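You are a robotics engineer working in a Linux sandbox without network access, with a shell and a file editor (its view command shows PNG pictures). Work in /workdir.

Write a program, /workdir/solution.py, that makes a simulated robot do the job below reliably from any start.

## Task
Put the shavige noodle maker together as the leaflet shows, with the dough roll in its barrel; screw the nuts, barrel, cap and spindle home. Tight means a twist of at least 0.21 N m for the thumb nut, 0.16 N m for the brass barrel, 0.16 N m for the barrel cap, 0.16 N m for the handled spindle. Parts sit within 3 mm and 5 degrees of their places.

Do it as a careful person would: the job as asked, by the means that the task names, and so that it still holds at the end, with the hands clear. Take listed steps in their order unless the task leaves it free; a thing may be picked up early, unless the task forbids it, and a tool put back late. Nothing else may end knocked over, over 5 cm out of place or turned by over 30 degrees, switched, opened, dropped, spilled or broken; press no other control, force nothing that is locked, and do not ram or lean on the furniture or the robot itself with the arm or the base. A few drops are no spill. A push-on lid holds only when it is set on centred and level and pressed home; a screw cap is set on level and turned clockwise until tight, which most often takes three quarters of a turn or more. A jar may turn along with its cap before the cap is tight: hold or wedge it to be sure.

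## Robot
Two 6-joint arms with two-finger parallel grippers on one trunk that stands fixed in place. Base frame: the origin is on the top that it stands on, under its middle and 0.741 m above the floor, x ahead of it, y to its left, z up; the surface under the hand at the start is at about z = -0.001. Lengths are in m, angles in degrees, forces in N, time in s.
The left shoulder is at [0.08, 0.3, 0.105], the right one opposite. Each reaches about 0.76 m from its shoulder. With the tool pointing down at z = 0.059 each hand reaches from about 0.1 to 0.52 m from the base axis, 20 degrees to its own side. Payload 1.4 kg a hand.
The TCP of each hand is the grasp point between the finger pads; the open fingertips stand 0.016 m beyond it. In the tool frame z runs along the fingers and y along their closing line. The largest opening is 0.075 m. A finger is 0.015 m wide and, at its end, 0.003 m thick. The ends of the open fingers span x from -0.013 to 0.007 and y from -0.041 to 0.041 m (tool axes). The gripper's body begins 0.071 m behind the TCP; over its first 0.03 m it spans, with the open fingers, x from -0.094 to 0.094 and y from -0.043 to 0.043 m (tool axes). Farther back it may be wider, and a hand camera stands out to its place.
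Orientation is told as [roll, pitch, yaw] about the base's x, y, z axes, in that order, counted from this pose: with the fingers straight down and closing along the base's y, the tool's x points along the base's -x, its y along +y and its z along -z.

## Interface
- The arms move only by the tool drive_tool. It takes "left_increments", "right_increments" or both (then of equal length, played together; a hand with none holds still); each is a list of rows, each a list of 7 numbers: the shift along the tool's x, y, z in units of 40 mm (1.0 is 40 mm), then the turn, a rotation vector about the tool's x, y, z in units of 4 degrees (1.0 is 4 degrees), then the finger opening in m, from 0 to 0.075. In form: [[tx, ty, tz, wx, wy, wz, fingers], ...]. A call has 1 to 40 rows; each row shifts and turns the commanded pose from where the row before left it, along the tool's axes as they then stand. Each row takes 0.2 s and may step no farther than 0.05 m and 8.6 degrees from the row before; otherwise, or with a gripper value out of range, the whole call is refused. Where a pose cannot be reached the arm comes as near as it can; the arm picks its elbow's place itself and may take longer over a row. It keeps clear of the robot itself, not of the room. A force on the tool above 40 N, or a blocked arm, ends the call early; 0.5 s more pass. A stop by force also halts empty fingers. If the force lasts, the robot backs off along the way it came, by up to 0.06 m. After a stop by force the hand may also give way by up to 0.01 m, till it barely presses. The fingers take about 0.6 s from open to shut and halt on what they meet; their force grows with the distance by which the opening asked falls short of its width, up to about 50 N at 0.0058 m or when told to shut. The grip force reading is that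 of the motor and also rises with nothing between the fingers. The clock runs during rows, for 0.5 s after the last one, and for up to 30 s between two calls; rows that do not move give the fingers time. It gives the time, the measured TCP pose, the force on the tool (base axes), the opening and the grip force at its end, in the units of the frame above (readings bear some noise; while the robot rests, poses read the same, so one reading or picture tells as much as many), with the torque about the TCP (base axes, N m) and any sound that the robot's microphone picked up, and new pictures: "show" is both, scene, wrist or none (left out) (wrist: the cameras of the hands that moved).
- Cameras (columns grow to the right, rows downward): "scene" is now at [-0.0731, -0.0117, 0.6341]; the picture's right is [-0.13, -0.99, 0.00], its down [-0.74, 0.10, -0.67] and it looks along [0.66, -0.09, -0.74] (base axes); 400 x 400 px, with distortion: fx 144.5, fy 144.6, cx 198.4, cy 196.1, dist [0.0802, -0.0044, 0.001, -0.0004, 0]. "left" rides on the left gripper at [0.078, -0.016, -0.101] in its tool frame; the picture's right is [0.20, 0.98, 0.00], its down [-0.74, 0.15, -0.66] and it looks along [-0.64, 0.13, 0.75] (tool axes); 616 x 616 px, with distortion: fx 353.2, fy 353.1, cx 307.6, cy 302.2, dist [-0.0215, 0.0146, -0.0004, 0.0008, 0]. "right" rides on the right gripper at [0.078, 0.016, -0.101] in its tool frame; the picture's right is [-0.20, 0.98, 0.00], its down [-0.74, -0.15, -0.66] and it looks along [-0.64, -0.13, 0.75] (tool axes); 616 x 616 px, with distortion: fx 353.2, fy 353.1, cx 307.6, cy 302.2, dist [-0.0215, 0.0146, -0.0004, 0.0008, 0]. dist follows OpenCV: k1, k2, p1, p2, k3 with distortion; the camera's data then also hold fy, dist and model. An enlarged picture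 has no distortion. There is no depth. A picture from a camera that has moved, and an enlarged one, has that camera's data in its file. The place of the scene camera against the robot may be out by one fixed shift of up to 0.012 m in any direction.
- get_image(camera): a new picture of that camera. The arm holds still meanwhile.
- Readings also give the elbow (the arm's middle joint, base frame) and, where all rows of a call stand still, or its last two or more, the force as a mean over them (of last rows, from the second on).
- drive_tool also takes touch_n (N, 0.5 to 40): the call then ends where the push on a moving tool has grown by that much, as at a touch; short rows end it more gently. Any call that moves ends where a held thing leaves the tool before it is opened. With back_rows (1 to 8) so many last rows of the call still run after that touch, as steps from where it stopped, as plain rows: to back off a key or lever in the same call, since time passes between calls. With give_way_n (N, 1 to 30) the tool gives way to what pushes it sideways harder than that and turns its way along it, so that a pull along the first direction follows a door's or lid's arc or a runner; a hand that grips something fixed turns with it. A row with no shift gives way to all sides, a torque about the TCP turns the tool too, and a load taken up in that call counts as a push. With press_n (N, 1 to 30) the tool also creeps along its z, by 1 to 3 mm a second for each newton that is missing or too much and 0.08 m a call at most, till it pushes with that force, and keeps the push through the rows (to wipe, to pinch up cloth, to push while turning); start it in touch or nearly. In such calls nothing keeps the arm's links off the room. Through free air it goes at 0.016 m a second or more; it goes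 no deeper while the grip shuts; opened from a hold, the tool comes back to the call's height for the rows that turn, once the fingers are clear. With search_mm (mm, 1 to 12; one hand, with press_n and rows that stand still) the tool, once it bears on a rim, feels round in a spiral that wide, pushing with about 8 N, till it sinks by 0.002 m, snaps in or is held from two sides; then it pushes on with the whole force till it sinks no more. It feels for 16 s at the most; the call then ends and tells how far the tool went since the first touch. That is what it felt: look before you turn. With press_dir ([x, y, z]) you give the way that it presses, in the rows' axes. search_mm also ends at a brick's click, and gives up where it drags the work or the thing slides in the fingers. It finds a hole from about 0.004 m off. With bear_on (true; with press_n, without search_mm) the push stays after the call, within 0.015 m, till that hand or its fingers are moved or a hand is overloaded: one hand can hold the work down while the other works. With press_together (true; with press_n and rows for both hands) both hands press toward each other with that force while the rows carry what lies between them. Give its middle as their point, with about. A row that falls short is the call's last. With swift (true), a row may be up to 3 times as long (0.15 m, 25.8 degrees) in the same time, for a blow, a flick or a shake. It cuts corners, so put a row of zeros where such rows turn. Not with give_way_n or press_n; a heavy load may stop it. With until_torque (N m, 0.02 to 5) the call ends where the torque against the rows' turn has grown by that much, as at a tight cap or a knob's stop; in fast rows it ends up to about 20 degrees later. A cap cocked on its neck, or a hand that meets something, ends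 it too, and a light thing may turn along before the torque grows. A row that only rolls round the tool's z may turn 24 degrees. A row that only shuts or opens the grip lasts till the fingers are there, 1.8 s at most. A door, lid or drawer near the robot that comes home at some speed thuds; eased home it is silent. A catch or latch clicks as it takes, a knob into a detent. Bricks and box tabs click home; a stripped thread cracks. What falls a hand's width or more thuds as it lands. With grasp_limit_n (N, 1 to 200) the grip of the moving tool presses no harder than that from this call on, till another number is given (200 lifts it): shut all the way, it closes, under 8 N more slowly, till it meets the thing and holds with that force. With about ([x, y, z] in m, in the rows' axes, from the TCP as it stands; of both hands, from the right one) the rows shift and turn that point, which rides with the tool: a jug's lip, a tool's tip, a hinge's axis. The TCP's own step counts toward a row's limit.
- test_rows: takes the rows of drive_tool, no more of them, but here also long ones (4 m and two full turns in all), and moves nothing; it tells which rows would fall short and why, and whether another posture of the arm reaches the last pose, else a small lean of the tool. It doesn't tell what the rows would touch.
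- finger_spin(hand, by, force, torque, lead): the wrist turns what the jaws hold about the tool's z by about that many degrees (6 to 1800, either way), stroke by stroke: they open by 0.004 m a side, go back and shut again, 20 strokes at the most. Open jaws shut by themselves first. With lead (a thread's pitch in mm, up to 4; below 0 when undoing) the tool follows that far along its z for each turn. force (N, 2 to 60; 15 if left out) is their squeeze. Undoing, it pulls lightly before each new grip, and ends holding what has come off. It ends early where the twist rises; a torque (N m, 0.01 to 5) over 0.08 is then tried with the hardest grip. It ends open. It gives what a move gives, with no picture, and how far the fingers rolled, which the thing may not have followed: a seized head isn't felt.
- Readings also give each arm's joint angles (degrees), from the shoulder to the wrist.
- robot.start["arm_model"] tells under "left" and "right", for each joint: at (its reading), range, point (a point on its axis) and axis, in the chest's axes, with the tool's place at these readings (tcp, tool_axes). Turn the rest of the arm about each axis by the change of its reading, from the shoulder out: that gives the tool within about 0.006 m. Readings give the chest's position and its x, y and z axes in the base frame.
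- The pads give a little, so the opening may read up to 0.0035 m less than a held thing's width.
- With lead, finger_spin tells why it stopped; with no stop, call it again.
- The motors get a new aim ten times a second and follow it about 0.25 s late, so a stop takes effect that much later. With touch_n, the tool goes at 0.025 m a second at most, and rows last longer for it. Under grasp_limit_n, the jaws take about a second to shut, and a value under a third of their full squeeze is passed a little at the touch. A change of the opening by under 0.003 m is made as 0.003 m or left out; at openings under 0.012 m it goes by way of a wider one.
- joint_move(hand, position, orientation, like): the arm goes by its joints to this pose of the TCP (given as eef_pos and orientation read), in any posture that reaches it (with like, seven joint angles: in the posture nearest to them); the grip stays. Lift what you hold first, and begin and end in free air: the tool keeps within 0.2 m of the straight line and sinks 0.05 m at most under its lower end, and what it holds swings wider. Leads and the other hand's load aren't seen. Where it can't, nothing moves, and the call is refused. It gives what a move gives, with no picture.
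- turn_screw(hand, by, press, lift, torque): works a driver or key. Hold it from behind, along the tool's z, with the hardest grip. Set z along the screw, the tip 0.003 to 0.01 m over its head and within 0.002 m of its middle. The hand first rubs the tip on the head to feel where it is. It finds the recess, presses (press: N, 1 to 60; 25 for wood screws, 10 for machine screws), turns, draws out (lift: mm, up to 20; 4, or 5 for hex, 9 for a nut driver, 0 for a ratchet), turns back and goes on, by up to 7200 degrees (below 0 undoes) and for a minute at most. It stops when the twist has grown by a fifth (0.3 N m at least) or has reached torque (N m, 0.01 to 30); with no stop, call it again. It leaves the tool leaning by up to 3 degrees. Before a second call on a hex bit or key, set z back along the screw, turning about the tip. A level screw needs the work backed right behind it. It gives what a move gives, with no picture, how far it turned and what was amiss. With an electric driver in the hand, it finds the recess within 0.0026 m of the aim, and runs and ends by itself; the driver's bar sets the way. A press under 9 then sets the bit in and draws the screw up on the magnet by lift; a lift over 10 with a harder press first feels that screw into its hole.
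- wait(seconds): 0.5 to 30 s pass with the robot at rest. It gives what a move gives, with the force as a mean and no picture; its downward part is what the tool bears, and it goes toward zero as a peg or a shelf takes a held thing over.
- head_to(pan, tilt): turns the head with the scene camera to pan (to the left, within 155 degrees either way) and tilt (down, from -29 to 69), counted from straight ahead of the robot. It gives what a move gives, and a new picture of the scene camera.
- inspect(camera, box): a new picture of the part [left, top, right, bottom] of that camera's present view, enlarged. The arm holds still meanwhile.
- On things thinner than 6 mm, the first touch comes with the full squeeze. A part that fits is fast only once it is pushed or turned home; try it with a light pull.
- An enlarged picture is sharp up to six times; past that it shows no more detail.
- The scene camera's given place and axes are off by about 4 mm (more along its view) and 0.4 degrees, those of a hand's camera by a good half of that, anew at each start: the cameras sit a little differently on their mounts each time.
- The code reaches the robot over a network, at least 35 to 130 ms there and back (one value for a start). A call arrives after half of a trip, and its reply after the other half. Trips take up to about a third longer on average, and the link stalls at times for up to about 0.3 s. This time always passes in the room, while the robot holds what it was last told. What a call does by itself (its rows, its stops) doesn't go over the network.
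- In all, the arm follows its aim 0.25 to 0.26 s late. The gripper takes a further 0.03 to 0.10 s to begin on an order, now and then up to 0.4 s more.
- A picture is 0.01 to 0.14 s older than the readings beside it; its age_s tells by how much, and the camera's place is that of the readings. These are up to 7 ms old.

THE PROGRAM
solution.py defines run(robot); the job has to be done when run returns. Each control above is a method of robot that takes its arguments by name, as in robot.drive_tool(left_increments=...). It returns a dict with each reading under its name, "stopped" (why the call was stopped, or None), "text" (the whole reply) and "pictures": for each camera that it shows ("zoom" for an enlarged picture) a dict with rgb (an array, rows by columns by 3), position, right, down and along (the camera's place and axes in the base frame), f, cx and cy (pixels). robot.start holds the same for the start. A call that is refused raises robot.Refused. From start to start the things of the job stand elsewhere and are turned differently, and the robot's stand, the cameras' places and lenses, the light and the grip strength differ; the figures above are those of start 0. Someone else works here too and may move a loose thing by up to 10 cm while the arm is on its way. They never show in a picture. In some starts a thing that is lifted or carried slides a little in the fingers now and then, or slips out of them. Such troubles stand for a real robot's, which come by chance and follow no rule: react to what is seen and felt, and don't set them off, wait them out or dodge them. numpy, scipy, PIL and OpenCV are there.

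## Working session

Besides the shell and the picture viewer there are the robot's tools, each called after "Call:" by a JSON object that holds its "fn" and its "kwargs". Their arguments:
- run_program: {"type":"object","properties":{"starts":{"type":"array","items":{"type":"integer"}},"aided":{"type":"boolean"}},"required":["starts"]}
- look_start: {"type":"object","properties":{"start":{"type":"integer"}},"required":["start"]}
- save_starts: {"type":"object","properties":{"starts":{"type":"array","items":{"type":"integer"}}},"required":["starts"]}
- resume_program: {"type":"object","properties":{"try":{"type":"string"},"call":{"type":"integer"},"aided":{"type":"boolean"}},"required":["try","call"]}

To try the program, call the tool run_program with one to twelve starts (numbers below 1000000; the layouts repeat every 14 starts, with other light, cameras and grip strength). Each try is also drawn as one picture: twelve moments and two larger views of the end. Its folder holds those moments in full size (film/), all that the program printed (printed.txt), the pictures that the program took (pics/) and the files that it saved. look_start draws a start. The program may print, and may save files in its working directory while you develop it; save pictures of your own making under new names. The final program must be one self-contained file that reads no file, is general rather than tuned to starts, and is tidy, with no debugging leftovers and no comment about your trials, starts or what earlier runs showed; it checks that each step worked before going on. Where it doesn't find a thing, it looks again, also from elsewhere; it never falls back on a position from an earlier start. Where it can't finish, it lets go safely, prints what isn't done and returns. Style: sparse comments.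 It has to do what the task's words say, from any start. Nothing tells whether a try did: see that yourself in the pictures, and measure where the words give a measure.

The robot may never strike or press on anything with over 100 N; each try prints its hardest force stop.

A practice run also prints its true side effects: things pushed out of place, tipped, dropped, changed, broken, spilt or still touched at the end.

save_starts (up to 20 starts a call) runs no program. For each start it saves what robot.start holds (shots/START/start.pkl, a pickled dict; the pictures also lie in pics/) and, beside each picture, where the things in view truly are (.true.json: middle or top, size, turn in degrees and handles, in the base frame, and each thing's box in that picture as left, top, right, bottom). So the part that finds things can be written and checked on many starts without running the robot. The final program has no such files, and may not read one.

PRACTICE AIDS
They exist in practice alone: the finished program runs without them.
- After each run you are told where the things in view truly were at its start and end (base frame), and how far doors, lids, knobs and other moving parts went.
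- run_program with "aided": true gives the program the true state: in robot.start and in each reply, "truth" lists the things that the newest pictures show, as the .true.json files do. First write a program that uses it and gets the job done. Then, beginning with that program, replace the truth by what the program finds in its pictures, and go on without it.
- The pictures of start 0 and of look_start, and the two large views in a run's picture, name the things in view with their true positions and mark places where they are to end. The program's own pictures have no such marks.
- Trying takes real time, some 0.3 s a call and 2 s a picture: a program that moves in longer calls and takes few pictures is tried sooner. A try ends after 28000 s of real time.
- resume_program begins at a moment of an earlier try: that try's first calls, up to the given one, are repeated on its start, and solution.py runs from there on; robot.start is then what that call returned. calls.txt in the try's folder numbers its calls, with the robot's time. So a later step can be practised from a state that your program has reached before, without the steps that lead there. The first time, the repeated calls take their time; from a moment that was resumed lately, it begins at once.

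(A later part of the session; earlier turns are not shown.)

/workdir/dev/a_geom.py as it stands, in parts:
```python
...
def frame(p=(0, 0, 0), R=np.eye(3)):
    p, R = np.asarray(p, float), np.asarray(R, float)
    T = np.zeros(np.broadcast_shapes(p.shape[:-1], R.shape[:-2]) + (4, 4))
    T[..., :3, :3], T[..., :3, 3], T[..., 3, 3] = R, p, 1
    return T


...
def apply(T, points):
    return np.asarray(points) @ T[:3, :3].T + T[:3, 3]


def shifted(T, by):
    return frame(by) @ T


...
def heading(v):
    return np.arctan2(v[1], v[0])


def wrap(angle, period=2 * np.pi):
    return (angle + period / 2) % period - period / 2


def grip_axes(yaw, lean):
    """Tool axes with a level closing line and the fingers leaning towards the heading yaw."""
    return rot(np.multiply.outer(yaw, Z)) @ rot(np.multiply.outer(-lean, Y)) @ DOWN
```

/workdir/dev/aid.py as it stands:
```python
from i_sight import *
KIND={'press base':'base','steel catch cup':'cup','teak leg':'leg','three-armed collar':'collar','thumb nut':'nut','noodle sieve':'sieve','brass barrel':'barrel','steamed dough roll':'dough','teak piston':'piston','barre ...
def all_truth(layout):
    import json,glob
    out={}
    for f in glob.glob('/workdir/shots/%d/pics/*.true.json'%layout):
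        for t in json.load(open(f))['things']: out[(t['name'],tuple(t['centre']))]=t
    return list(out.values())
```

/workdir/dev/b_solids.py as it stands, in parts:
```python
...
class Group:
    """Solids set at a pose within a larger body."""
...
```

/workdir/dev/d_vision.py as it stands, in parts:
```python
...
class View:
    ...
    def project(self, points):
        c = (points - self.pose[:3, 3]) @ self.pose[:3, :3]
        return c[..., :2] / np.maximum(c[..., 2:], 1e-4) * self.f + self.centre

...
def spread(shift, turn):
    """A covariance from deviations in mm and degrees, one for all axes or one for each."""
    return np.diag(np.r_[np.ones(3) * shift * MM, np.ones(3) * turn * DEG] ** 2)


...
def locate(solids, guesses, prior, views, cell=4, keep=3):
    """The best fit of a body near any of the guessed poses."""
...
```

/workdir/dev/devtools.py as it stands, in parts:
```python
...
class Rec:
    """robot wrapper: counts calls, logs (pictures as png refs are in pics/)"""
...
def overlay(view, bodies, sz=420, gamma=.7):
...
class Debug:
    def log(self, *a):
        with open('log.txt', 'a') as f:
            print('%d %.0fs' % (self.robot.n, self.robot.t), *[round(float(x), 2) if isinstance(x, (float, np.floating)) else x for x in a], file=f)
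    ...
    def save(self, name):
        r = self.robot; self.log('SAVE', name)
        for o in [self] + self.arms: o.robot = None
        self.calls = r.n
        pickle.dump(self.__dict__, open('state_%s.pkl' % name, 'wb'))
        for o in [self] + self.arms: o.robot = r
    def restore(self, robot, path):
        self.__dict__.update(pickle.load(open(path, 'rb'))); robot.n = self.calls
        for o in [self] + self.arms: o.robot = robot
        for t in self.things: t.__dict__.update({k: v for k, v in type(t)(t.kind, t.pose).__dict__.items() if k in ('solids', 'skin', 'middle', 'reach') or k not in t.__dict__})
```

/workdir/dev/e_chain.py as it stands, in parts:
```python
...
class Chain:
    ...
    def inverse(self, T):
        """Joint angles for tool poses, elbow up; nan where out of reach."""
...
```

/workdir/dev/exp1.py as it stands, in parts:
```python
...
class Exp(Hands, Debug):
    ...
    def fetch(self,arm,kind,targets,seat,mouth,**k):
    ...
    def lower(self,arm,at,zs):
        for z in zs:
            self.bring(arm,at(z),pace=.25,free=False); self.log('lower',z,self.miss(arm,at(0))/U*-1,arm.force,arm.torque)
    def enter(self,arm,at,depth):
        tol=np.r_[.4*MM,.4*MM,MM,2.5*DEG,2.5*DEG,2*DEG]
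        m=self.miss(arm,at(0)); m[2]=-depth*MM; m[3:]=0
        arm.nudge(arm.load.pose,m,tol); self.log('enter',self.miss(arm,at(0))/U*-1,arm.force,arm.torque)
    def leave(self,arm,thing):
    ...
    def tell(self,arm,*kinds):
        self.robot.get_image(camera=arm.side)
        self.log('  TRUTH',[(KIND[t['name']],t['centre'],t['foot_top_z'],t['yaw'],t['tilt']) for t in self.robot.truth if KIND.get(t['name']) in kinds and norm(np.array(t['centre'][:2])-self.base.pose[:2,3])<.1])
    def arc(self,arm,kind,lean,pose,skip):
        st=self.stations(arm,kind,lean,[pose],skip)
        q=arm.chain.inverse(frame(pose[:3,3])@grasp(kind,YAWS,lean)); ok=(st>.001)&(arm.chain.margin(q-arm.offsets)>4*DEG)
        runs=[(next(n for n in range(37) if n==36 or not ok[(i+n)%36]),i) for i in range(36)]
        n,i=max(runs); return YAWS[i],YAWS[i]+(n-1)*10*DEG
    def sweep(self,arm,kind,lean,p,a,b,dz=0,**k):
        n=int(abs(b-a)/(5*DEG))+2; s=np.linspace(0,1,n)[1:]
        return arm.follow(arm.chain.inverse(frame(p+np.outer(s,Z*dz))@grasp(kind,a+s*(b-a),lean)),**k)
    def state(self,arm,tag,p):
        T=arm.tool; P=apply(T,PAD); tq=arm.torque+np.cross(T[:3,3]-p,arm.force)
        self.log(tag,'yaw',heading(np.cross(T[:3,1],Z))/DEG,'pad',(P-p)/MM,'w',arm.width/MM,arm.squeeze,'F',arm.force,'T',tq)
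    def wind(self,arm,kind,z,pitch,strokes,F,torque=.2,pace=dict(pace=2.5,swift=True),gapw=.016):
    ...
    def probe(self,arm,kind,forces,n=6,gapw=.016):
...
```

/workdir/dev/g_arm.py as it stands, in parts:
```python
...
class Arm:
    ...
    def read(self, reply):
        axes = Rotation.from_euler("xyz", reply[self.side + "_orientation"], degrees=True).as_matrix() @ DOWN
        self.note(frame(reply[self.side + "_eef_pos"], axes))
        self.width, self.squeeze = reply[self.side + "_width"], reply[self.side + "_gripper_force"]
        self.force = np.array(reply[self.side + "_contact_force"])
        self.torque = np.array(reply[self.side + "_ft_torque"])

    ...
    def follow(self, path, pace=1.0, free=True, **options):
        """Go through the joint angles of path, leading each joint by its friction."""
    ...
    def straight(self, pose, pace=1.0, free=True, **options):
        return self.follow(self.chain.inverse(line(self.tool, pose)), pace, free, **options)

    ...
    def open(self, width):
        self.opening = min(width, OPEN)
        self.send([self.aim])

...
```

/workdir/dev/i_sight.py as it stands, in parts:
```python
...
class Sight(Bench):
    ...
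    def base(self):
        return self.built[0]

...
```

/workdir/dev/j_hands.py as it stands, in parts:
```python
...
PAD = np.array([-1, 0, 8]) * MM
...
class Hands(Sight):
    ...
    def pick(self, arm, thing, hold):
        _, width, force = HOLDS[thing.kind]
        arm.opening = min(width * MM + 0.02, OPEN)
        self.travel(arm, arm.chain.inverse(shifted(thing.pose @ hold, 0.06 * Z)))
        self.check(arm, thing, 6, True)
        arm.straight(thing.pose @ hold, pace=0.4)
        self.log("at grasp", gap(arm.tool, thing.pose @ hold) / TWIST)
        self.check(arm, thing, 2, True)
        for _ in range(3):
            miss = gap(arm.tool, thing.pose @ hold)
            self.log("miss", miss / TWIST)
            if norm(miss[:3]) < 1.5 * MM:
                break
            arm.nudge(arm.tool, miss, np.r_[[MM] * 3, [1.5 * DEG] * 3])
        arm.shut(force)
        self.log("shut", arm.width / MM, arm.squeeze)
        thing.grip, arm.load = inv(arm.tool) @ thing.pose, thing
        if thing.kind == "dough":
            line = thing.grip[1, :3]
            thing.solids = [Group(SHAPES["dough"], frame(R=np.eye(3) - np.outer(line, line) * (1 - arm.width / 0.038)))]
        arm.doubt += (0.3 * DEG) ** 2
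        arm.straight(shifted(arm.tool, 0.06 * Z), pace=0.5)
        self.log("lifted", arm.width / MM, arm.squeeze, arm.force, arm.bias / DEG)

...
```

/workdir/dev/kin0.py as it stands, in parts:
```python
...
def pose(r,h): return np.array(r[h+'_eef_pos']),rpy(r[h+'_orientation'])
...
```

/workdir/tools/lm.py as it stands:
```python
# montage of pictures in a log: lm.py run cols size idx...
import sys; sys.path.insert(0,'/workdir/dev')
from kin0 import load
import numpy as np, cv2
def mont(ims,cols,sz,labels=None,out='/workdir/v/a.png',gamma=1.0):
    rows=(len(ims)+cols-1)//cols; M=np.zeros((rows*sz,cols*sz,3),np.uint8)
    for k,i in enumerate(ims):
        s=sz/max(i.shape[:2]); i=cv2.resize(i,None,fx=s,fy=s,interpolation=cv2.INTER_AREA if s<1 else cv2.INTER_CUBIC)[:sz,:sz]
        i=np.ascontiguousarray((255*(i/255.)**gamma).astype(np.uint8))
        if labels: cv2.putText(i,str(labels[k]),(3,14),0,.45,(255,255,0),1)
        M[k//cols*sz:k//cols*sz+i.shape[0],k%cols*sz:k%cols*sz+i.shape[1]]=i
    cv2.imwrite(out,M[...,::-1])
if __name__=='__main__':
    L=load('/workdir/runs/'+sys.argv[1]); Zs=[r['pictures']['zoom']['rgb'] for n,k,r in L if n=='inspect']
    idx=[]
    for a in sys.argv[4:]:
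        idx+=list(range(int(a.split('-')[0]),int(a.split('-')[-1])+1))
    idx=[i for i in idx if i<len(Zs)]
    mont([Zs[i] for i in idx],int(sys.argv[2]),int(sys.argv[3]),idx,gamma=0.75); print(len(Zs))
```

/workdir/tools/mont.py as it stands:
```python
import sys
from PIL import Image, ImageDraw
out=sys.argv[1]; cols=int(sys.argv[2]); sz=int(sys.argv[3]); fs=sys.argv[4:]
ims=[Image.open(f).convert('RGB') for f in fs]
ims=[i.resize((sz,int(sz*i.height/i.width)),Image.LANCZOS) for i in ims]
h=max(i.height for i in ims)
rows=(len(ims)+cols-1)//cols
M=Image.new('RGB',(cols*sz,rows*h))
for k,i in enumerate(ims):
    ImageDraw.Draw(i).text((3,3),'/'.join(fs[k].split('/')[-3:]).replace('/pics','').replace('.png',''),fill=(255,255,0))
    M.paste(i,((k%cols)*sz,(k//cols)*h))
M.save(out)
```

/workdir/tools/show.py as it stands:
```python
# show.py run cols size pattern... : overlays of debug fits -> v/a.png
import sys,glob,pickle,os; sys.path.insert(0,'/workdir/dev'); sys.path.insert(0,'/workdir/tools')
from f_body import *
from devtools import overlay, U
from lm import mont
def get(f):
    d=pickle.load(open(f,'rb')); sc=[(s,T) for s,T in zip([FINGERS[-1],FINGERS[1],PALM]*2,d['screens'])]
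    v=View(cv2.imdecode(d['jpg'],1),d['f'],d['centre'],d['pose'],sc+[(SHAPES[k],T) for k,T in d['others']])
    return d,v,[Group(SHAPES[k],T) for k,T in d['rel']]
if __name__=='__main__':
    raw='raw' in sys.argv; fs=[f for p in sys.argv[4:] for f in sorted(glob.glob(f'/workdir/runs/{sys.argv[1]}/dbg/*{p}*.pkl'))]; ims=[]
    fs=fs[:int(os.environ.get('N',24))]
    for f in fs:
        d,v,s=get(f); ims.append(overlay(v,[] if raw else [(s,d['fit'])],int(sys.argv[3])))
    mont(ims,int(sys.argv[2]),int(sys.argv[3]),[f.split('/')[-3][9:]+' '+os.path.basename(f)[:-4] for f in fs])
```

View /workdir/v/a.png

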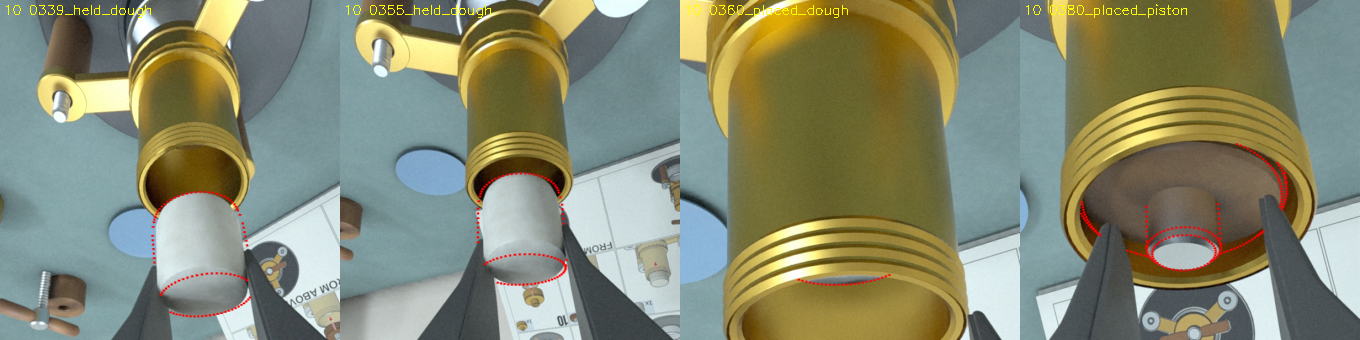

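```bash
cd /workdir && cat > /tmp/t.py <<'EOF'
import sys,glob,itertools; sys.path.insert(0,'/workdir/tools')
from show import *
ims=[]
for n in ('021_start10/dbg/0339_held','022_start10/dbg/0339_held','022_start10/dbg/0355_held'):
    d,v,s=get(glob.glob(f'/workdir/runs/{n}*')[0]); res=[]
    v.screens=v.screens[:3]
    tool=d['screens'][2]; P=tool@frame([-.001,0,.008],grip_axes(0.,20*DEG).T)
    R=np.kron(np.eye(2),tool[:3,:3]); prior=R@spread((3,.3,3),(.7,4,.1))@R.T
    for sx,sy,sz in itertools.product((.96,1,1.04,1.08),(.85,.88,.91,.94),(.96,1,1.04,1.08)):
        gg=[Group(SHAPES['dough'],np.diag([sx,sy,sz,1])@frame([0,0,-.031]))]
        f=locate(gg,[P],prior,[v]); G=inv(tool)@f.pose
        res.append((round(f.score,2),sx,sy,sz,G[:3,3]/MM,np.degrees(np.arctan2(G[0,2],-G[2,2])).round(1),np.degrees(np.arcsin(G[1,2])).round(1),gg,f.pose))
    res.sort(key=lambda r:-r[0])
    for r in res[:5]: print(n,*r[:7])
    im=overlay(v,[res[0][7:]],1200,1.); c=(v.project(apply(P,[0,0,-.012]))*1200/v.rgb.shape[0]).astype(int); ims.append(cv2.getRectSubPix(im,(460,460),tuple(map(float,c))))
mont(ims,3,460,['','',''])
EOF
python3 /tmp/t.py
```

```text
021_start10/dbg/0339_held 0.81 1.04 0.94 1 [-3.7  -1.1  12.41] -17.9 1.1
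021_start10/dbg/0339_held 0.8 1 0.91 0.96 [-0.65 -0.59  8.26] -18.0 1.0
021_start10/dbg/0339_held 0.8 1 0.94 1.04 [-3.57 -1.15 12.47] -16.4 1.3
021_start10/dbg/0339_held 0.79 1.08 0.94 0.96 [-3.65 -1.01 12.09] -19.4 0.9
021_start10/dbg/0339_held 0.77 0.96 0.91 1 [-0.5  -0.63  8.28] -16.4 1.2
022_start10/dbg/0339_held 0.78 1.08 0.94 0.96 [-4.64 -1.03 13.23] -22.4 -0.2
022_start10/dbg/0339_held 0.75 1 0.94 1 [-3.8  -1.04 12.44] -20.2 -0.1
022_start10/dbg/0339_held 0.75 1.04 0.94 0.96 [-3.64 -0.95 12.02] -21.8 -0.3
022_start10/dbg/0339_held 0.74 1 0.91 0.96 [-1.76 -0.63  9.52] -21.0 -0.1
022_start10/dbg/0339_held 0.73 0.96 0.91 0.96 [-0.71 -0.52  8.25] -20.3 -0.2
022_start10/dbg/0355_held 0.77 1.04 0.94 0.96 [-3.37 -0.93 11.58] -21.7 -0.2
022_start10/dbg/0355_held 0.77 1.08 0.94 0.96 [-4.41 -1.   12.86] -22.3 -0.2
022_start10/dbg/0355_held 0.75 1 0.94 1 [-3.55 -1.02 12.03] -20.1 -0.0
022_start10/dbg/0355_held 0.74 1 0.91 0.96 [-1.54 -0.59  9.15] -20.9 -0.0
022_start10/dbg/0355_held 0.73 1.04 0.94 1 [-4.7  -1.1  13.46] -20.8 0.1
```

View /workdir/v/a.png

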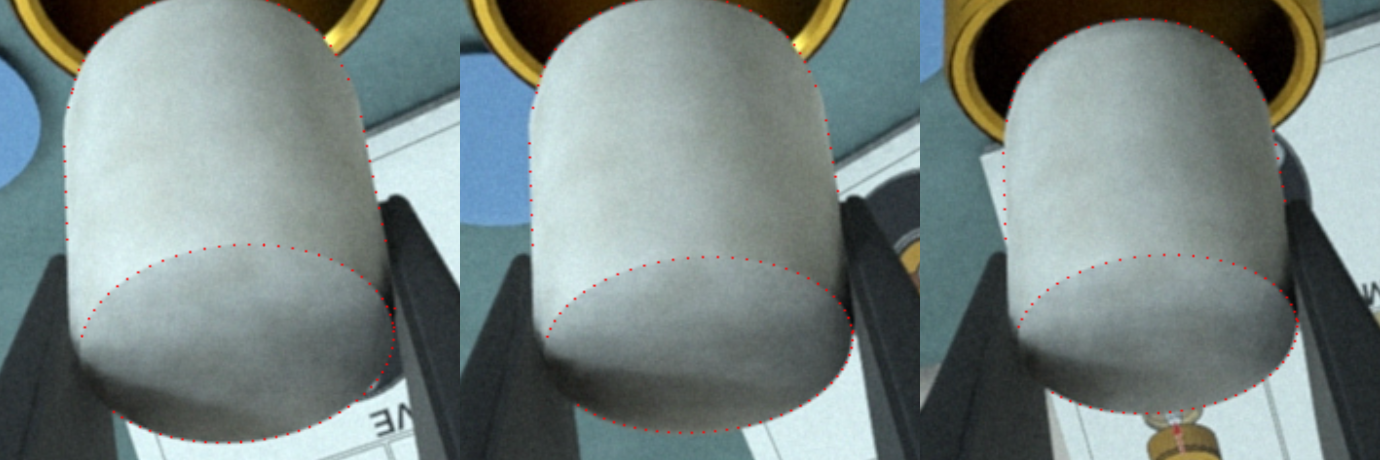

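```bash
cd /workdir
sed -i 's|(1 - arm.width / 0.038)|(0.953 - arm.width / 0.038)|' dev/j_hands.py
cat > solution.py <<'EOF'
import sys; sys.path.insert(0,'/workdir/dev')
from exp1 import *
def run(robot):
    e=Exp.__new__(Exp); e.restore(Rec(robot),'../022_start10/state_end.pkl'); arm=e.arms[1]; th=arm.load
    try:
        e.wind(arm,'cap',.009,.003,12,25); e.probe(arm,'cap',(12,25),4)
        th.grip=inv(arm.tool)@e.base.pose@e.seat; e.leave(arm,th); e.save('cap')
        B=[e.base]+[t for t in e.built if t.kind in('collar','nut','barrel','cap')]
        th,at=e.fetch(arm,'spindle',B,frame(Z*.1615),22.5,screw=True,leans=range(20,60,5)); e.enter(arm,at,9); e.tell(arm,'spindle')
        e.lower(arm,at,(15,)); e.tell(arm,'spindle'); e.lower(arm,at,(10,)); e.tell(arm,'spindle')
    finally: e.save('end')
EOF
```

```text
(no output)
```

Call:
{"fn": "resume_program", "kwargs": {"try": "022_start10", "call": 403, "aided": true}}

```text
start 10: the program crashed; ended at 669 s after 61 calls; force stops 0; side effects: sp spindle is still touched; picture: runs/023_start10/film.png
truly, at the start (base frame, m): steel catch cup middle [0.058, -0.578, 0.013], turned -86.0 degrees; teak leg middle [0.243, -0.066, 0.028], turned 138.0 degrees; teak leg middle [0.42, -0.02, 0.028], turned -164.0 degrees; teak leg middle [0.222, -0.191, 0.028], turned 34.0 degrees; three-armed collar middle [0.424, -0.134, 0.008], turned -13.0 degrees; noodle sieve middle [0.211, -0.526, 0.004], turned 36.0 degrees; steamed dough roll middle [0.446, -0.312, 0.016], turned -173.0 degrees; teak piston middle [0.16, -0.649, 0.011], turned -163.0 degrees; thumb nut middle [0.251, -0.015, 0.006], turned 111.0 degrees; thumb nut middle [0.168, -0.1, 0.006], turned -85.0 degrees; thumb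 nut middle [0.155, -0.446, 0.006], turned -122.0 degrees; brass barrel middle [0.321, -0.475, 0.036], turned 100.0 degrees; barrel cap middle [0.291, -0.581, 0.019], turned 82.0 degrees; handled spindle middle [0.405, -0.646, 0.037], turned -2.0 degrees; chilli powder cup middle [0.411, 0.215, 0.018], turned 88.0 degrees; round spice tin middle [0.341, 0.372, 0.031], turned -92.0 degrees
truly, at the end (base frame, m): steel catch cup middle [0.321, -0.337, 0.025], turned 4.0 degrees; teak leg middle [0.298, -0.275, 0.04], turned 146.0 degrees; teak leg middle [0.28, -0.387, 0.04], turned -29.0 degrees; three-armed collar middle [0.338, -0.34, 0.08], turned -100.0 degrees; thumb nut middle [0.299, -0.275, 0.086], turned -29.0 degrees; thumb nut middle [0.168, -0.1, 0.006], turned -85.0 degrees; brass barrel middle [0.322, -0.337, 0.116], turned 124.0 degrees; barrel cap middle [0.322, -0.337, 0.162], turned 115.0 degrees; handled spindle middle [0.405, -0.658, 0.036], turned -4.0 degrees; spindle holder middle [0.439, -0.654, 0.016], turned 80.0 degrees; blue saucer middle [0.443, -0.501, 0.0], turned 88.0 degrees; tiffin tin middle [0.181, -0.822, 0.022], turned 88.0 degrees; carrier handle middle [0.291, -0.927, 0.022], turned -92.0 degrees; press base middle [0.322, -0.337, 0.046], turned -99.0 degrees; shallow tiffin lid middle [0.177, -0.972, 0.007], turned 88.0 degrees; tiffin tin middle [0.029, -0.818, 0.022], turned 88.0 degrees
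Traceback (most recent call last):
  File "solution.py", line 9, in run
    th,at=e.fetch(arm,'spindle',B,frame(Z*.1615),22.5,screw=True,leans=range(20,60,5)); e.enter(arm,at,9); e.tell(arm,'spindle')
          ~~~~~~~^^^^^^^^^^^^^^^^^^^^^^^^^^^^^^^^^^^^^^^^^^^^^^^^^^^^^^^^^^^^^^^^^^^^^
  File "/workdir/dev/exp1.py", line 42, in fetch
    self.pick(arm,thing,grasp(kind,a,lean)); self.lean=lean
    ~~~~~~~~~^^^^^^^^^^^^^^^^^^^^^^^^^^^^^^
  File "/workdir/dev/j_hands.py", line 45, in pick
    self.check(arm, thing, 2, True)
    ~~~~~~~~~~^^^^^^^^^^^^^^^^^^^^^
  File "/workdir/dev/j_hands.py", line 35, in check
    raise Trouble("the %s is not where it was" % thing.kind)
a_geom.Trouble: the spindle is not where it was
```

```bash
cd /workdir && grep -v "miss\|at grasp\|target" runs/023_start10/log.txt | sed "s/, ('base.*//" | cut -c1-200; grep -i "heard\|crack" runs/023_start10/calls.log | cut -c1-200
```

```text
403 0s arc 280.0 430.0
404 576s turn yaw -79.24 pad [ 0.48 -1.33 15.96] w 57.9 35.1 F [ 0.  -1.4  0.2] T [0.   0.13 0.06]
404 576s z 8.43 None
407 580s   TRUTH [('cap', [0.322, -0.337, 0.17], [0.15, 0.191], 46.0, 0)
409 586s turn yaw -79.33 pad [-0.05 -1.34 16.3 ] w 58.6 25.6 F [-2.8 -1.  -0.8] T [ 0.05  0.31 -0.01]
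409 586s z 7.19 None
412 589s   TRUTH [('cap', [0.322, -0.337, 0.169], [0.148, 0.189], -103.0, 0)
414 596s turn yaw -79.39 pad [-0.16 -2.01 15.81] w 58.2 25.7 F [-3.  -0.1 -0.7] T [-0.08  0.12  0.08]
414 596s z 5.94 None
417 599s   TRUTH [('cap', [0.322, -0.337, 0.168], [0.147, 0.188], 108.0, 0)
419 605s turn yaw -79.31 pad [ 0.01 -1.85 15.9 ] w 58.2 20.7 F [-3.5 -1.  -0.4] T [ 0.1  -0.01  0.1 ]
419 605s z 4.69 None
422 608s   TRUTH [('cap', [0.322, -0.337, 0.166], [0.146, 0.187], -42.0, 0)
424 614s turn yaw -79.71 pad [ 0.18 -1.53 15.55] w 58.6 26.2 F [-6.1 -2.4 -0.4] T [ 0.23 -0.16  0.13]
424 614s z 3.44 None
427 618s   TRUTH [('cap', [0.322, -0.337, 0.165], [0.145, 0.186], 168.0, 0)
429 623s turn yaw -79.95 pad [ 0.14 -1.47 14.21] w 58.2 21.5 F [-6.6 -1.2 -1.1] T [ 0.1  -0.49  0.13]
429 623s z 2.19 None
432 627s   TRUTH [('cap', [0.322, -0.337, 0.164], [0.143, 0.184], 19.0, 0)
434 633s turn yaw -79.69 pad [ 0.07 -1.38 14.61] w 58.2 21.0 F [-1.2 -1.4  0.9] T [ 0.11 -0.09  0.12]
434 633s z 0.95 None
437 637s   TRUTH [('cap', [0.322, -0.337, 0.163], [0.142, 0.183], -131.0, 0)
439 642s turn yaw -40.04 pad [-0.61 -1.69 14.81] w 58.2 26.1 F [4.3 0.6 3.6] T [ 0.17  0.17 -0.13]
439 642s z 0.03 stopped in row 9 (right hand): the torque grew by the amount asked; the commanded pose is now the measured one
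442 644s   TRUTH [('cap', [0.322, -0.337, 0.162], [0.141, 0.182], 125.0, 0)
444 647s step yaw -7.37 pad [-0.14 -0.72 15.35] w 58.2 10.9 F [-2.7 -2.1  0.4] T [ 0.26 -0.08  0.34]
445 648s step yaw -11.43 pad [-0.03 -0.83 15.11] w 58.6 10.2 F [-3.  -1.1  0.9] T [ 0.11 -0.14  0.38]
446 649s step yaw -15.09 pad [ 0.24 -0.83 14.96] w 58.6 12.1 F [-3.3 -1.6  0. ] T [ 0.25 -0.1   0.45]
447 650s step yaw -19.37 pad [ 0.99 -1.18 15.04] w 58.9 13.0 F [-3.1 -2.6  0. ] T [ 0.25 -0.13  0.38]
450 652s   TRUTH [('cap', [0.322, -0.337, 0.162], [0.141, 0.182], 115.0, 0)
452 656s step yaw -7.73 pad [-0.78 -0.86 16.1 ] w 57.9 25.4 F [-0.8 -2.1  3. ] T [0.23 0.01 0.28]
453 658s step yaw -9.83 pad [-1.22 -0.72 16.03] w 57.9 24.5 F [-3.5 -1.5 -0.2] T [ 0.23 -0.22  0.63]
454 658s step yaw -12.42 pad [-0.44 -0.68 16.05] w 58.2 26.3 F [-3.1 -2.7  0. ] T [0.3  0.12 0.81]
455 660s step yaw -16.98 pad [ 1.05 -1.35 16.25] w 58.6 25.8 F [-1.6 -2.5  0.2] T [0.21 0.   0.74]
456 660s   TRUTH [('cap', [0.322, -0.337, 0.162], [0.141, 0.182], 114.0, 0)
458 661s    placed cap score 0.73 seen 1.00 [-0.03 -1.41 -0.28 -0.13  0.08 -0.  ]
459 661s placed cap [   0.2    -1.4   142.72   -0.14   -0.15 -140.64] [([0.322, -0.337, 0.162], [0.141, 0.182], 0), ([0.322, -0.337, 0.046], [-0.002, 0.093], 0)]
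460 663s SAVE cap
460 663s choose spindle 30.0 (18, 35, np.float64(11.196188735053557)) [30 30 30 30 -9 -9 -9 -9 -9 -9 -9 -9 -9 -9 -9 -9 -9 -9 -9 -9 -9 -9 -9 -9 -9 -9 -9 -9 -9 -9 -9 -9 30 30 30 30]
462 666s    check spindle score 0.37 seen 1.00 [ 2.01 -4.34 -0.44 -0.77  0.05 -0.  ]
464 669s    check spindle score 0.12 seen 0.98 [ 3.25  0.92  0.37  0.68  2.22 -3.08]
464 669s SAVE end
```

```bash
cd /workdir
cat > solution.py <<'EOF'
import sys; sys.path.insert(0,'/workdir/dev')
from exp1 import *
def run(robot):
    e=Exp.__new__(Exp); e.restore(Rec(robot),'../023_start10/state_cap.pkl'); arm=e.arms[1]
    th=next(t for t in e.things if t.kind=='spindle'); th.pose=th.pose@frame(R=rot(Z*-90*DEG))
    for z in (.19,.1615):
      for lean in range(20,70,5): e.log(z,lean,np.array(e.arc(arm,'spindle',lean*DEG,e.base.pose@frame(Z*z),[th]))/DEG)
    try:
        B=[e.base]+[t for t in e.built if t.kind in('collar','nut','barrel','cap')]
        th,at=e.fetch(arm,'spindle',B,frame(Z*.1615),22.5,screw=True,leans=range(35,60,5)); e.enter(arm,at,9); e.tell(arm,'spindle')
        e.lower(arm,at,(15,)); e.tell(arm,'spindle'); e.lower(arm,at,(10,)); e.tell(arm,'spindle')
    finally: e.save('end')
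EOF
```

```text
(no output)
```

Call:
{"fn": "resume_program", "kwargs": {"try": "023_start10", "call": 460, "aided": true}}

```text
start 10: the program ran to its end; ended at 685 s after 24 calls; force stops 0; side effects: sp spindle is still touched; picture: runs/024_start10/film.png
truly, at the start (base frame, m): steel catch cup middle [0.058, -0.578, 0.013], turned -86.0 degrees; teak leg middle [0.243, -0.066, 0.028], turned 138.0 degrees; teak leg middle [0.42, -0.02, 0.028], turned -164.0 degrees; teak leg middle [0.222, -0.191, 0.028], turned 34.0 degrees; three-armed collar middle [0.424, -0.134, 0.008], turned -13.0 degrees; noodle sieve middle [0.211, -0.526, 0.004], turned 36.0 degrees; steamed dough roll middle [0.446, -0.312, 0.016], turned -173.0 degrees; teak piston middle [0.16, -0.649, 0.011], turned -163.0 degrees; thumb nut middle [0.251, -0.015, 0.006], turned 111.0 degrees; thumb nut middle [0.168, -0.1, 0.006], turned -85.0 degrees; thumb nut middle [0.155, -0.446, 0.006], turned -122.0 degrees; brass barrel middle [0.321, -0.475, 0.036], turned 100.0 degrees; barrel cap middle [0.291, -0.581, 0.019], turned 82.0 degrees; handled spindle middle [0.405, -0.646, 0.037], turned -2.0 degrees; chilli powder cup middle [0.411, 0.215, 0.018], turned 88.0 degrees; round spice tin middle [0.341, 0.372, 0.031], turned -92.0 degrees
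truly, at the end (base frame, m): steel catch cup middle [0.321, -0.337, 0.025], turned 4.0 degrees; teak leg middle [0.298, -0.275, 0.04], turned 146.0 degrees; teak leg middle [0.28, -0.387, 0.04], turned -29.0 degrees; three-armed collar middle [0.338, -0.34, 0.08], turned -100.0 degrees; thumb nut middle [0.299, -0.275, 0.086], turned -29.0 degrees; thumb nut middle [0.168, -0.1, 0.006], turned -85.0 degrees; brass barrel middle [0.322, -0.337, 0.116], turned 124.0 degrees; barrel cap middle [0.322, -0.337, 0.162], turned 115.0 degrees; handled spindle middle [0.322, -0.337, 0.216], turned -11.0 degrees; press base middle [0.322, -0.337, 0.046], turned -99.0 degrees; blue saucer middle [0.443, -0.501, 0.0], turned 88.0 degrees; leaflet middle [0.629, -0.294, 0.131], turned -89.0 degrees; spindle holder middle [0.439, -0.654, 0.016], turned 80.0 degrees
```

```bash
cd /workdir && grep -v "miss\|at grasp" runs/024_start10/log.txt | sed "s/, ('base.*//" | cut -c1-200; grep -i "heard\|crack" runs/024_start10/calls.log | cut -c1-200; python3 tools/show.py 024_start10 4 340 check held
```

```text
460 0s 0.19 20 [350. 340.]
460 0s 0.19 25 [330. 370.]
460 0s 0.19 30 [320. 380.]
460 0s 0.19 35 [310. 390.]
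460 0s 0.19 40 [310. 400.]
460 0s 0.19 45 [310. 400.]
460 0s 0.19 50 [300. 400.]
460 0s 0.19 55 [300. 400.]
460 0s 0.19 60 [300. 400.]
460 0s 0.19 65 [300. 400.]
460 0s 0.16 20 [320. 380.]
460 0s 0.16 25 [310. 390.]
460 0s 0.16 30 [300. 400.]
460 0s 0.16 35 [300. 400.]
460 0s 0.16 40 [300. 400.]
460 0s 0.16 45 [300. 400.]
460 0s 0.16 50 [300. 400.]
460 0s 0.16 55 [300. 400.]
460 0s 0.16 60 [300. 400.]
460 0s 0.16 65 [300. 400.]
460 0s choose spindle 35.0 (0, 35, np.float64(11.218086171155807)) [30 30 30 30 -9 -9 -9 -9 -9 -9 -9 -9 -9 -9 -9 -9 -9 -9 -9 -9 -9 -9 -9 -9 -9 -9 -9 -9 -9 -9 -9 30 30 30 30 30]
462 666s    check spindle score 0.69 seen 0.95 [ 3.16 -0.74  0.46  0.05 -0.35 -0.34]
464 668s    check spindle score 0.62 seen 1.00 [-0.1   0.06 -0.17  0.04  0.05  0.02]
467 672s shut 19.2 36.3
468 674s lifted 19.2 36.7 [-4.   6.3 -4.9] [-0.62 -0.36  0.74 -0.35  0.24  0.4 ]
470 677s    held spindle score 0.63 seen 0.86 [-0.05  0.29  0.16  0.22 -0.11 -0.19]
470 677s    target base score 0.80 seen 0.23 [-0.43  0.48  0.62 -0.09  0.15  0.01]
472 678s    held spindle score 0.69 seen 0.85 [ 0.29 -0.02 -0.08  0.05 -0.01 -0.  ]
472 678s    target base score 0.77 seen 0.25 [ 0.32 -0.06  0.08 -0.03  0.    0.01]
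472 678s align [ 2.42  0.36  2.31 -0.27 -0.65  0.  ]
474 679s    held spindle score 0.67 seen 0.85 [ 0.01 -0.02  0.   -0.02 -0.01  0.01]
474 679s    target base score 0.78 seen 0.25 [-0.08  0.53  0.11  0.11 -0.01  0.01]
474 679s align [ 2.21 -1.14  2.28 -0.57 -0.58  0.  ]
476 680s    held spindle score 0.66 seen 0.85 [ 0.06 -0.04 -0.04  0.    0.02 -0.05]
476 680s    target base score 0.76 seen 0.25 [ 0.25 -0.74  0.36 -0.09  0.01  0.01]
476 680s align [ 0.78 -0.81  3.86 -0.34 -1.05  0.  ]
478 682s    held spindle score 0.69 seen 0.85 [-0.05  0.01  0.03 -0.03 -0.01  0.06]
478 682s    target base score 0.78 seen 0.24 [-0.28  0.9  -0.1   0.1   0.01  0.01]
478 682s align [ 0.34  0.07  1.33  0.06 -0.57  0.  ]
479 683s enter [ 1.09 -1.57 17.87 -0.22  1.56 -0.  ] [-2.6 -0.3 -0.9] [-0.04 -0.18  0.05]
480 683s   TRUTH [('spindle', [0.323, -0.337, 0.217], [0.177, 0.257], -10.0, 2)]
481 684s lower 15 [ 1.07 -2.41 17.34 -0.21 -0.6   0.  ] [3.1 0.1 4.2] [-0.01  0.4  -0.01]
482 684s   TRUTH [('spindle', [0.322, -0.337, 0.216], [0.178, 0.255], -10.0, 0)]
483 685s lower 10 [ 2.49 -2.61 16.85 -0.35 -1.58  0.  ] [ 1.4 -1.4  7.4] [0.12 0.44 0.05]
484 685s   TRUTH [('spindle', [0.322, -0.337, 0.216], [0.178, 0.255], -11.0, 0)]
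484 685s SAVE end
```

View /workdir/v/a.png

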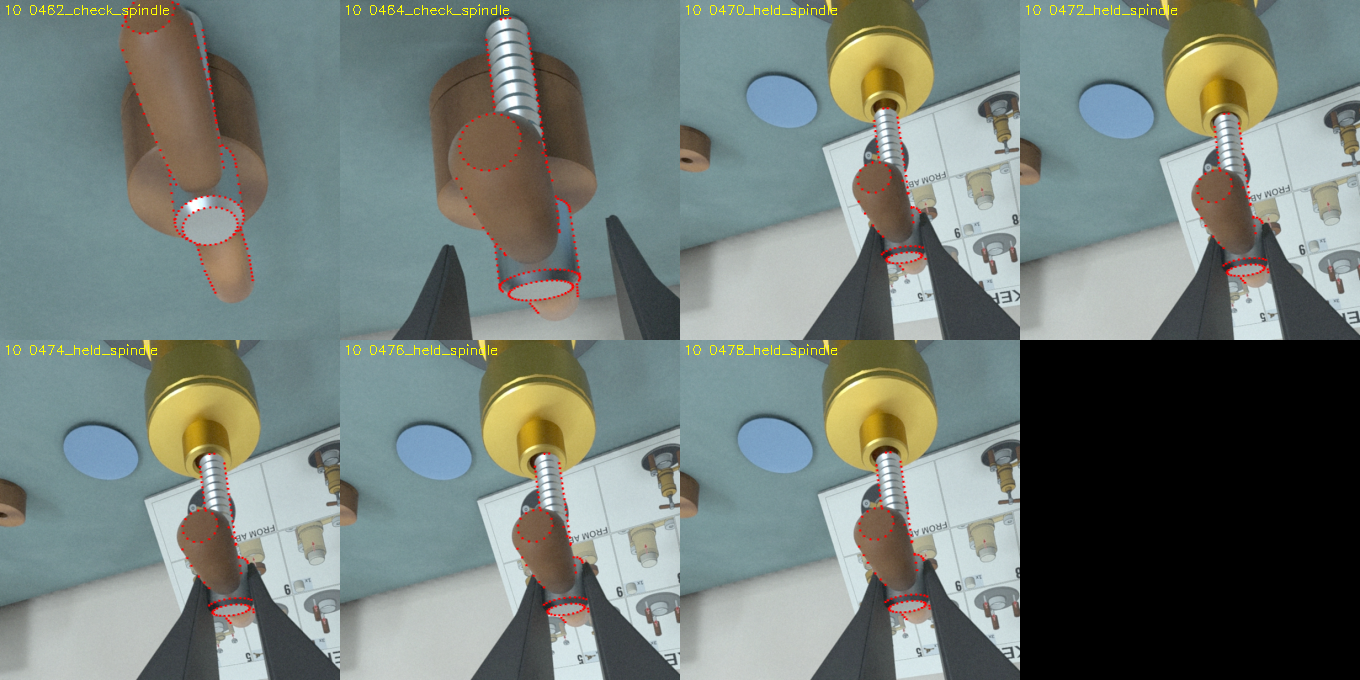

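```bash
cd /workdir && cat > solution.py <<'EOF'
import sys; sys.path.insert(0,'/workdir/dev')
from exp1 import *
def run(robot):
    e=Exp.__new__(Exp); e.restore(Rec(robot),'../024_start10/state_end.pkl'); arm=e.arms[1]; th=arm.load
    p=e.base.pose[:3,3]; z=.180
    try:
        yaw=heading(np.cross(arm.tool[:3,1],Z))
        e.sweep(arm,'spindle',e.lean,p+Z*(z-.002),yaw,yaw-35*DEG,free=False); e.state(arm,'turn',p+Z*z); e.tell(arm,'spindle'); yaw-=35*DEG
        arm.open(.04); arm.straight(shifted(arm.tool,.03*Z)); arm.open(0.0)
        R=grip_axes(-10*DEG,35*DEG)
        def at(a,h): return frame(p+Z*h+.04*np.array([np.cos(a),np.sin(a),0])-R@PAD,R)
        a=yaw+50*DEG
        arm.straight(at(a,z+.095)); arm.straight(at(a,z+.062),.5); e.tell(arm,'spindle')
        def crank(by,**k):
            nonlocal a,z
            s=np.linspace(0,1,int(by/10)+2)[1:]*by
            st=arm.follow(arm.chain.inverse(np.array([at(a-t*DEG,z+.062-t/360*.006) for t in s])),free=False,**k); a-=by*DEG; z-=by/360*.006
            P=apply(arm.tool,PAD)-p
            e.log('crank',st,wrap(a)/DEG,wrap(heading(P)-a)/DEG,norm(P[:2])/MM,P[2]/MM,z/MM,arm.force,np.cross(P,arm.force)[2]); e.tell(arm,'spindle','base')
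        for k in range(5): crank(180,pace=.5)
        crank(120,pace=.4); e.save('near')
        for k in range(10): crank(12,pace=.2)
    finally: e.save('end')
EOF
```

```text
(no output)
```

Call:
{"fn": "resume_program", "kwargs": {"try": "024_start10", "call": 484, "aided": true}}

```text
start 10: the program ran to its end; ended at 724 s after 40 calls; force stops 0; side effects: none; picture: runs/025_start10/film.png
truly, at the start (base frame, m): steel catch cup middle [0.058, -0.578, 0.013], turned -86.0 degrees; teak leg middle [0.243, -0.066, 0.028], turned 138.0 degrees; teak leg middle [0.42, -0.02, 0.028], turned -164.0 degrees; teak leg middle [0.222, -0.191, 0.028], turned 34.0 degrees; three-armed collar middle [0.424, -0.134, 0.008], turned -13.0 degrees; noodle sieve middle [0.211, -0.526, 0.004], turned 36.0 degrees; steamed dough roll middle [0.446, -0.312, 0.016], turned -173.0 degrees; teak piston middle [0.16, -0.649, 0.011], turned -163.0 degrees; thumb nut middle [0.251, -0.015, 0.006], turned 111.0 degrees; thumb nut middle [0.168, -0.1, 0.006], turned -85.0 degrees; thumb nut middle [0.155, -0.446, 0.006], turned -122.0 degrees; brass barrel middle [0.321, -0.475, 0.036], turned 100.0 degrees; barrel cap middle [0.291, -0.581, 0.019], turned 82.0 degrees; handled spindle middle [0.405, -0.646, 0.037], turned -2.0 degrees; chilli powder cup middle [0.411, 0.215, 0.018], turned 88.0 degrees; round spice tin middle [0.341, 0.372, 0.031], turned -92.0 degrees
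truly, at the end (base frame, m): steel catch cup middle [0.321, -0.337, 0.025], turned 4.0 degrees; teak leg middle [0.298, -0.275, 0.04], turned 146.0 degrees; teak leg middle [0.28, -0.387, 0.04], turned -29.0 degrees; three-armed collar middle [0.338, -0.34, 0.08], turned -100.0 degrees; thumb nut middle [0.299, -0.275, 0.086], turned -29.0 degrees; thumb nut middle [0.168, -0.1, 0.006], turned -85.0 degrees; brass barrel middle [0.322, -0.337, 0.116], turned 124.0 degrees; barrel cap middle [0.322, -0.337, 0.162], turned 115.0 degrees; handled spindle middle [0.376, -0.586, 0.008], turned 28.0 degrees; press base middle [0.322, -0.337, 0.046], turned -99.0 degrees; blue saucer middle [0.488, -0.456, 0.0], turned 76.0 degrees; leaflet middle [0.629, -0.294, 0.131], turned -89.0 degrees; spindle holder middle [0.439, -0.654, 0.016], turned 80.0 degrees
```

```bash
cd /workdir && cut -c1-200 runs/025_start10/log.txt; grep -i "heard\|crack" runs/025_start10/calls.log | cut -c1-200
```

```text
485 688s turn yaw -43.98 pad [ 0.38 -1.45 64.45] w 0.0 5.2 F [-2.6 -1.8 -4.1] T [ 0.15 -0.27  0.07]
486 688s   TRUTH []
492 696s   TRUTH []
493 698s crank None -174.22 2.63 39.09 241.67 177.0 [-0.6 -3.5 -0.6] 0.13
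494 698s   TRUTH [('base', [0.322, -0.337, 0.046], [-0.002, 0.093], -99.0, 0)]
495 701s crank None 5.78 -2.45 39.0 232.99 174.0 [-3.9  1.3 -1.4] 0.06
496 701s   TRUTH [('base', [0.322, -0.337, 0.046], [-0.002, 0.093], -99.0, 0)]
497 703s crank None -174.22 2.2 39.38 235.88 171.0 [ 1.2 -2.9  2.1] 0.12
498 703s   TRUTH [('base', [0.322, -0.337, 0.046], [-0.002, 0.093], -99.0, 0)]
499 706s crank None 5.78 -2.94 38.38 228.41 168.0 [-0.9  2.6 -1.6] 0.1
500 706s   TRUTH [('base', [0.322, -0.337, 0.046], [-0.002, 0.093], -99.0, 0)]
501 708s crank None -174.22 4.09 38.46 228.89 165.0 [ 2.4 -2.9  2.1] 0.13
502 708s   TRUTH [('base', [0.322, -0.337, 0.046], [-0.002, 0.093], -99.0, 0)]
503 711s crank None 65.78 -1.02 37.32 222.94 163.0 [-2.1  0.7 -3.1] 0.08
504 711s   TRUTH [('base', [0.322, -0.337, 0.046], [-0.002, 0.093], -99.0, 0)]
504 711s SAVE near
505 712s crank None 53.78 0.38 38.75 222.29 162.8 [-1.1  1.7 -0.9] 0.07
506 712s   TRUTH [('base', [0.322, -0.337, 0.046], [-0.002, 0.093], -99.0, 0)]
507 713s crank None 41.78 -0.71 38.7 222.46 162.6 [-3.8  1.8 -5.3] 0.15
508 713s   TRUTH [('base', [0.322, -0.337, 0.046], [-0.002, 0.093], -99.0, 0)]
509 715s crank None 29.78 -1.42 39.99 222.39 162.4 [-2.7  2.4 -3.6] 0.14
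510 715s   TRUTH [('base', [0.322, -0.337, 0.046], [-0.002, 0.093], -99.0, 0)]
511 716s crank None 17.78 -1.78 39.24 222.89 162.2 [-1.6  2.  -1.4] 0.09
512 716s   TRUTH [('base', [0.322, -0.337, 0.046], [-0.002, 0.093], -99.0, 0)]
513 717s crank None 5.78 -1.86 39.22 221.93 162.0 [-2.   2.4 -1. ] 0.1
514 717s   TRUTH [('base', [0.322, -0.337, 0.046], [-0.002, 0.093], -99.0, 0)]
515 718s crank None -6.22 -1.34 39.61 222.75 161.8 [-1.7  1.3 -2.7] 0.04
516 718s   TRUTH [('base', [0.322, -0.337, 0.046], [-0.002, 0.093], -99.0, 0)]
517 720s crank None -18.22 -0.39 40.27 222.76 161.6 [1.4 0.1 0.3] 0.02
518 720s   TRUTH [('base', [0.322, -0.337, 0.046], [-0.002, 0.093], -99.0, 0)]
519 721s crank None -30.22 -1.67 39.59 223.42 161.4 [-0.6  0.9 -1.2] 0.02
520 721s   TRUTH [('base', [0.322, -0.337, 0.046], [-0.002, 0.093], -99.0, 0)]
521 722s crank None -42.22 -0.81 41.96 223.78 161.2 [ 0.8  1.8 -1.1] 0.08
522 722s   TRUTH [('base', [0.322, -0.337, 0.046], [-0.002, 0.093], -99.0, 0)]
523 724s crank None -54.22 1.79 43.37 224.66 161.0 [2.3 1.1 3.5] 0.11
524 724s   TRUTH [('base', [0.322, -0.337, 0.046], [-0.002, 0.093], -99.0, 0)]
524 724s SAVE end
```

```bash
cd /workdir && head -3 runs/025_start10/calls.log | cut -c1-400; ls runs/025_start10/film runs/025_start10/pics | head -20; tail -42 runs/025_start10/calls.txt | head -5; tail -2 runs/024_start10/calls.txt;  python3 tools/mont.py v/a.png 3 450 $(ls runs/025_start10/film/* | head -2) $(ls runs/025_start10/pics/*.png | head -4)
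```

```text
485 688.3 drive_tool {'right_increments': 7} None 
486 688.3 get_image {'camera': 'right'} None taken
487 689.5 drive_tool {'right_increments': 1} None 
runs/025_start10/film:
00_662s.png
01_662s.png
02_662s.png
03_698s.png
04_698s.png
05_698s.png
06_698s.png
07_698s.png
08_698s.png
09_724s.png
10_724s.png
11_724s.png

runs/025_start10/pics:
543_right.json
543_right.png
545_right.json
545_right.png
551_right.json
483 686.0 s drive_tool
484 686.2 s get_image
485 688.3 s drive_tool
486 688.4 s get_image
487 689.5 s drive_tool
483 685.1 s drive_tool
484 685.3 s get_image
```

View /workdir/v/a.png

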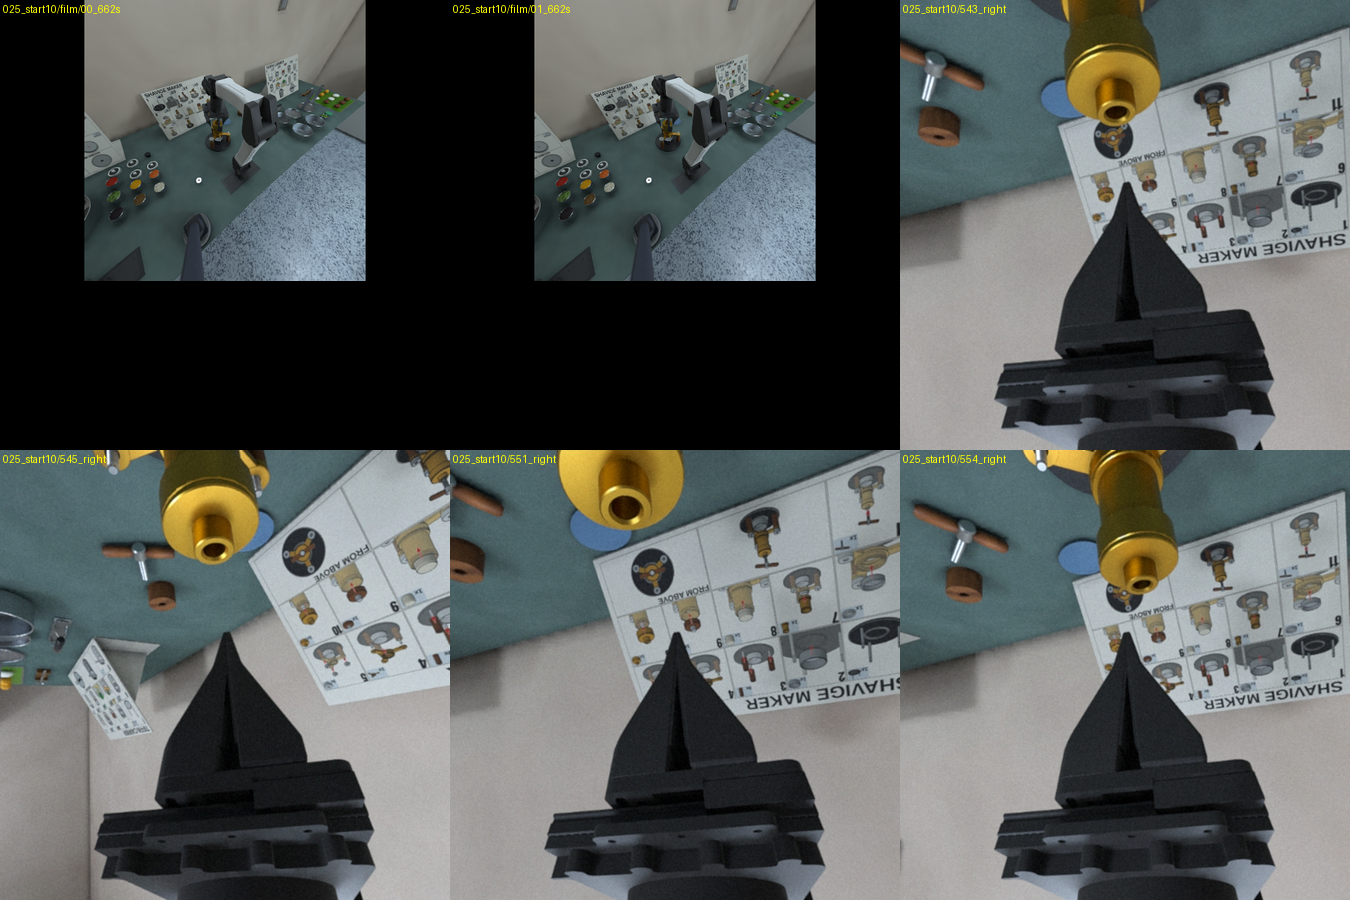

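```bash
cd /workdir && python3 - <<'EOF'
s=open('solution.py').read()
s=s.replace("'../024_start10/state_end.pkl'); arm=e.arms[1]; th=arm.load","""'../023_start10/state_cap.pkl'); arm=e.arms[1]
    th=next(t for t in e.things if t.kind=='spindle'); th.pose=th.pose@frame(R=rot(Z*-90*DEG))
    B=[e.base]+[t for t in e.built if t.kind in('collar','nut','barrel','cap')]
    th,at=e.fetch(arm,'spindle',B,frame(Z*.1615),22.5,screw=True,leans=range(35,60,5)); e.enter(arm,at,9); e.lower(arm,at,(14,)); e.tell(arm,'spindle')""")
open('solution.py','w').write(s)
EOF
```

```text
(no output)
```

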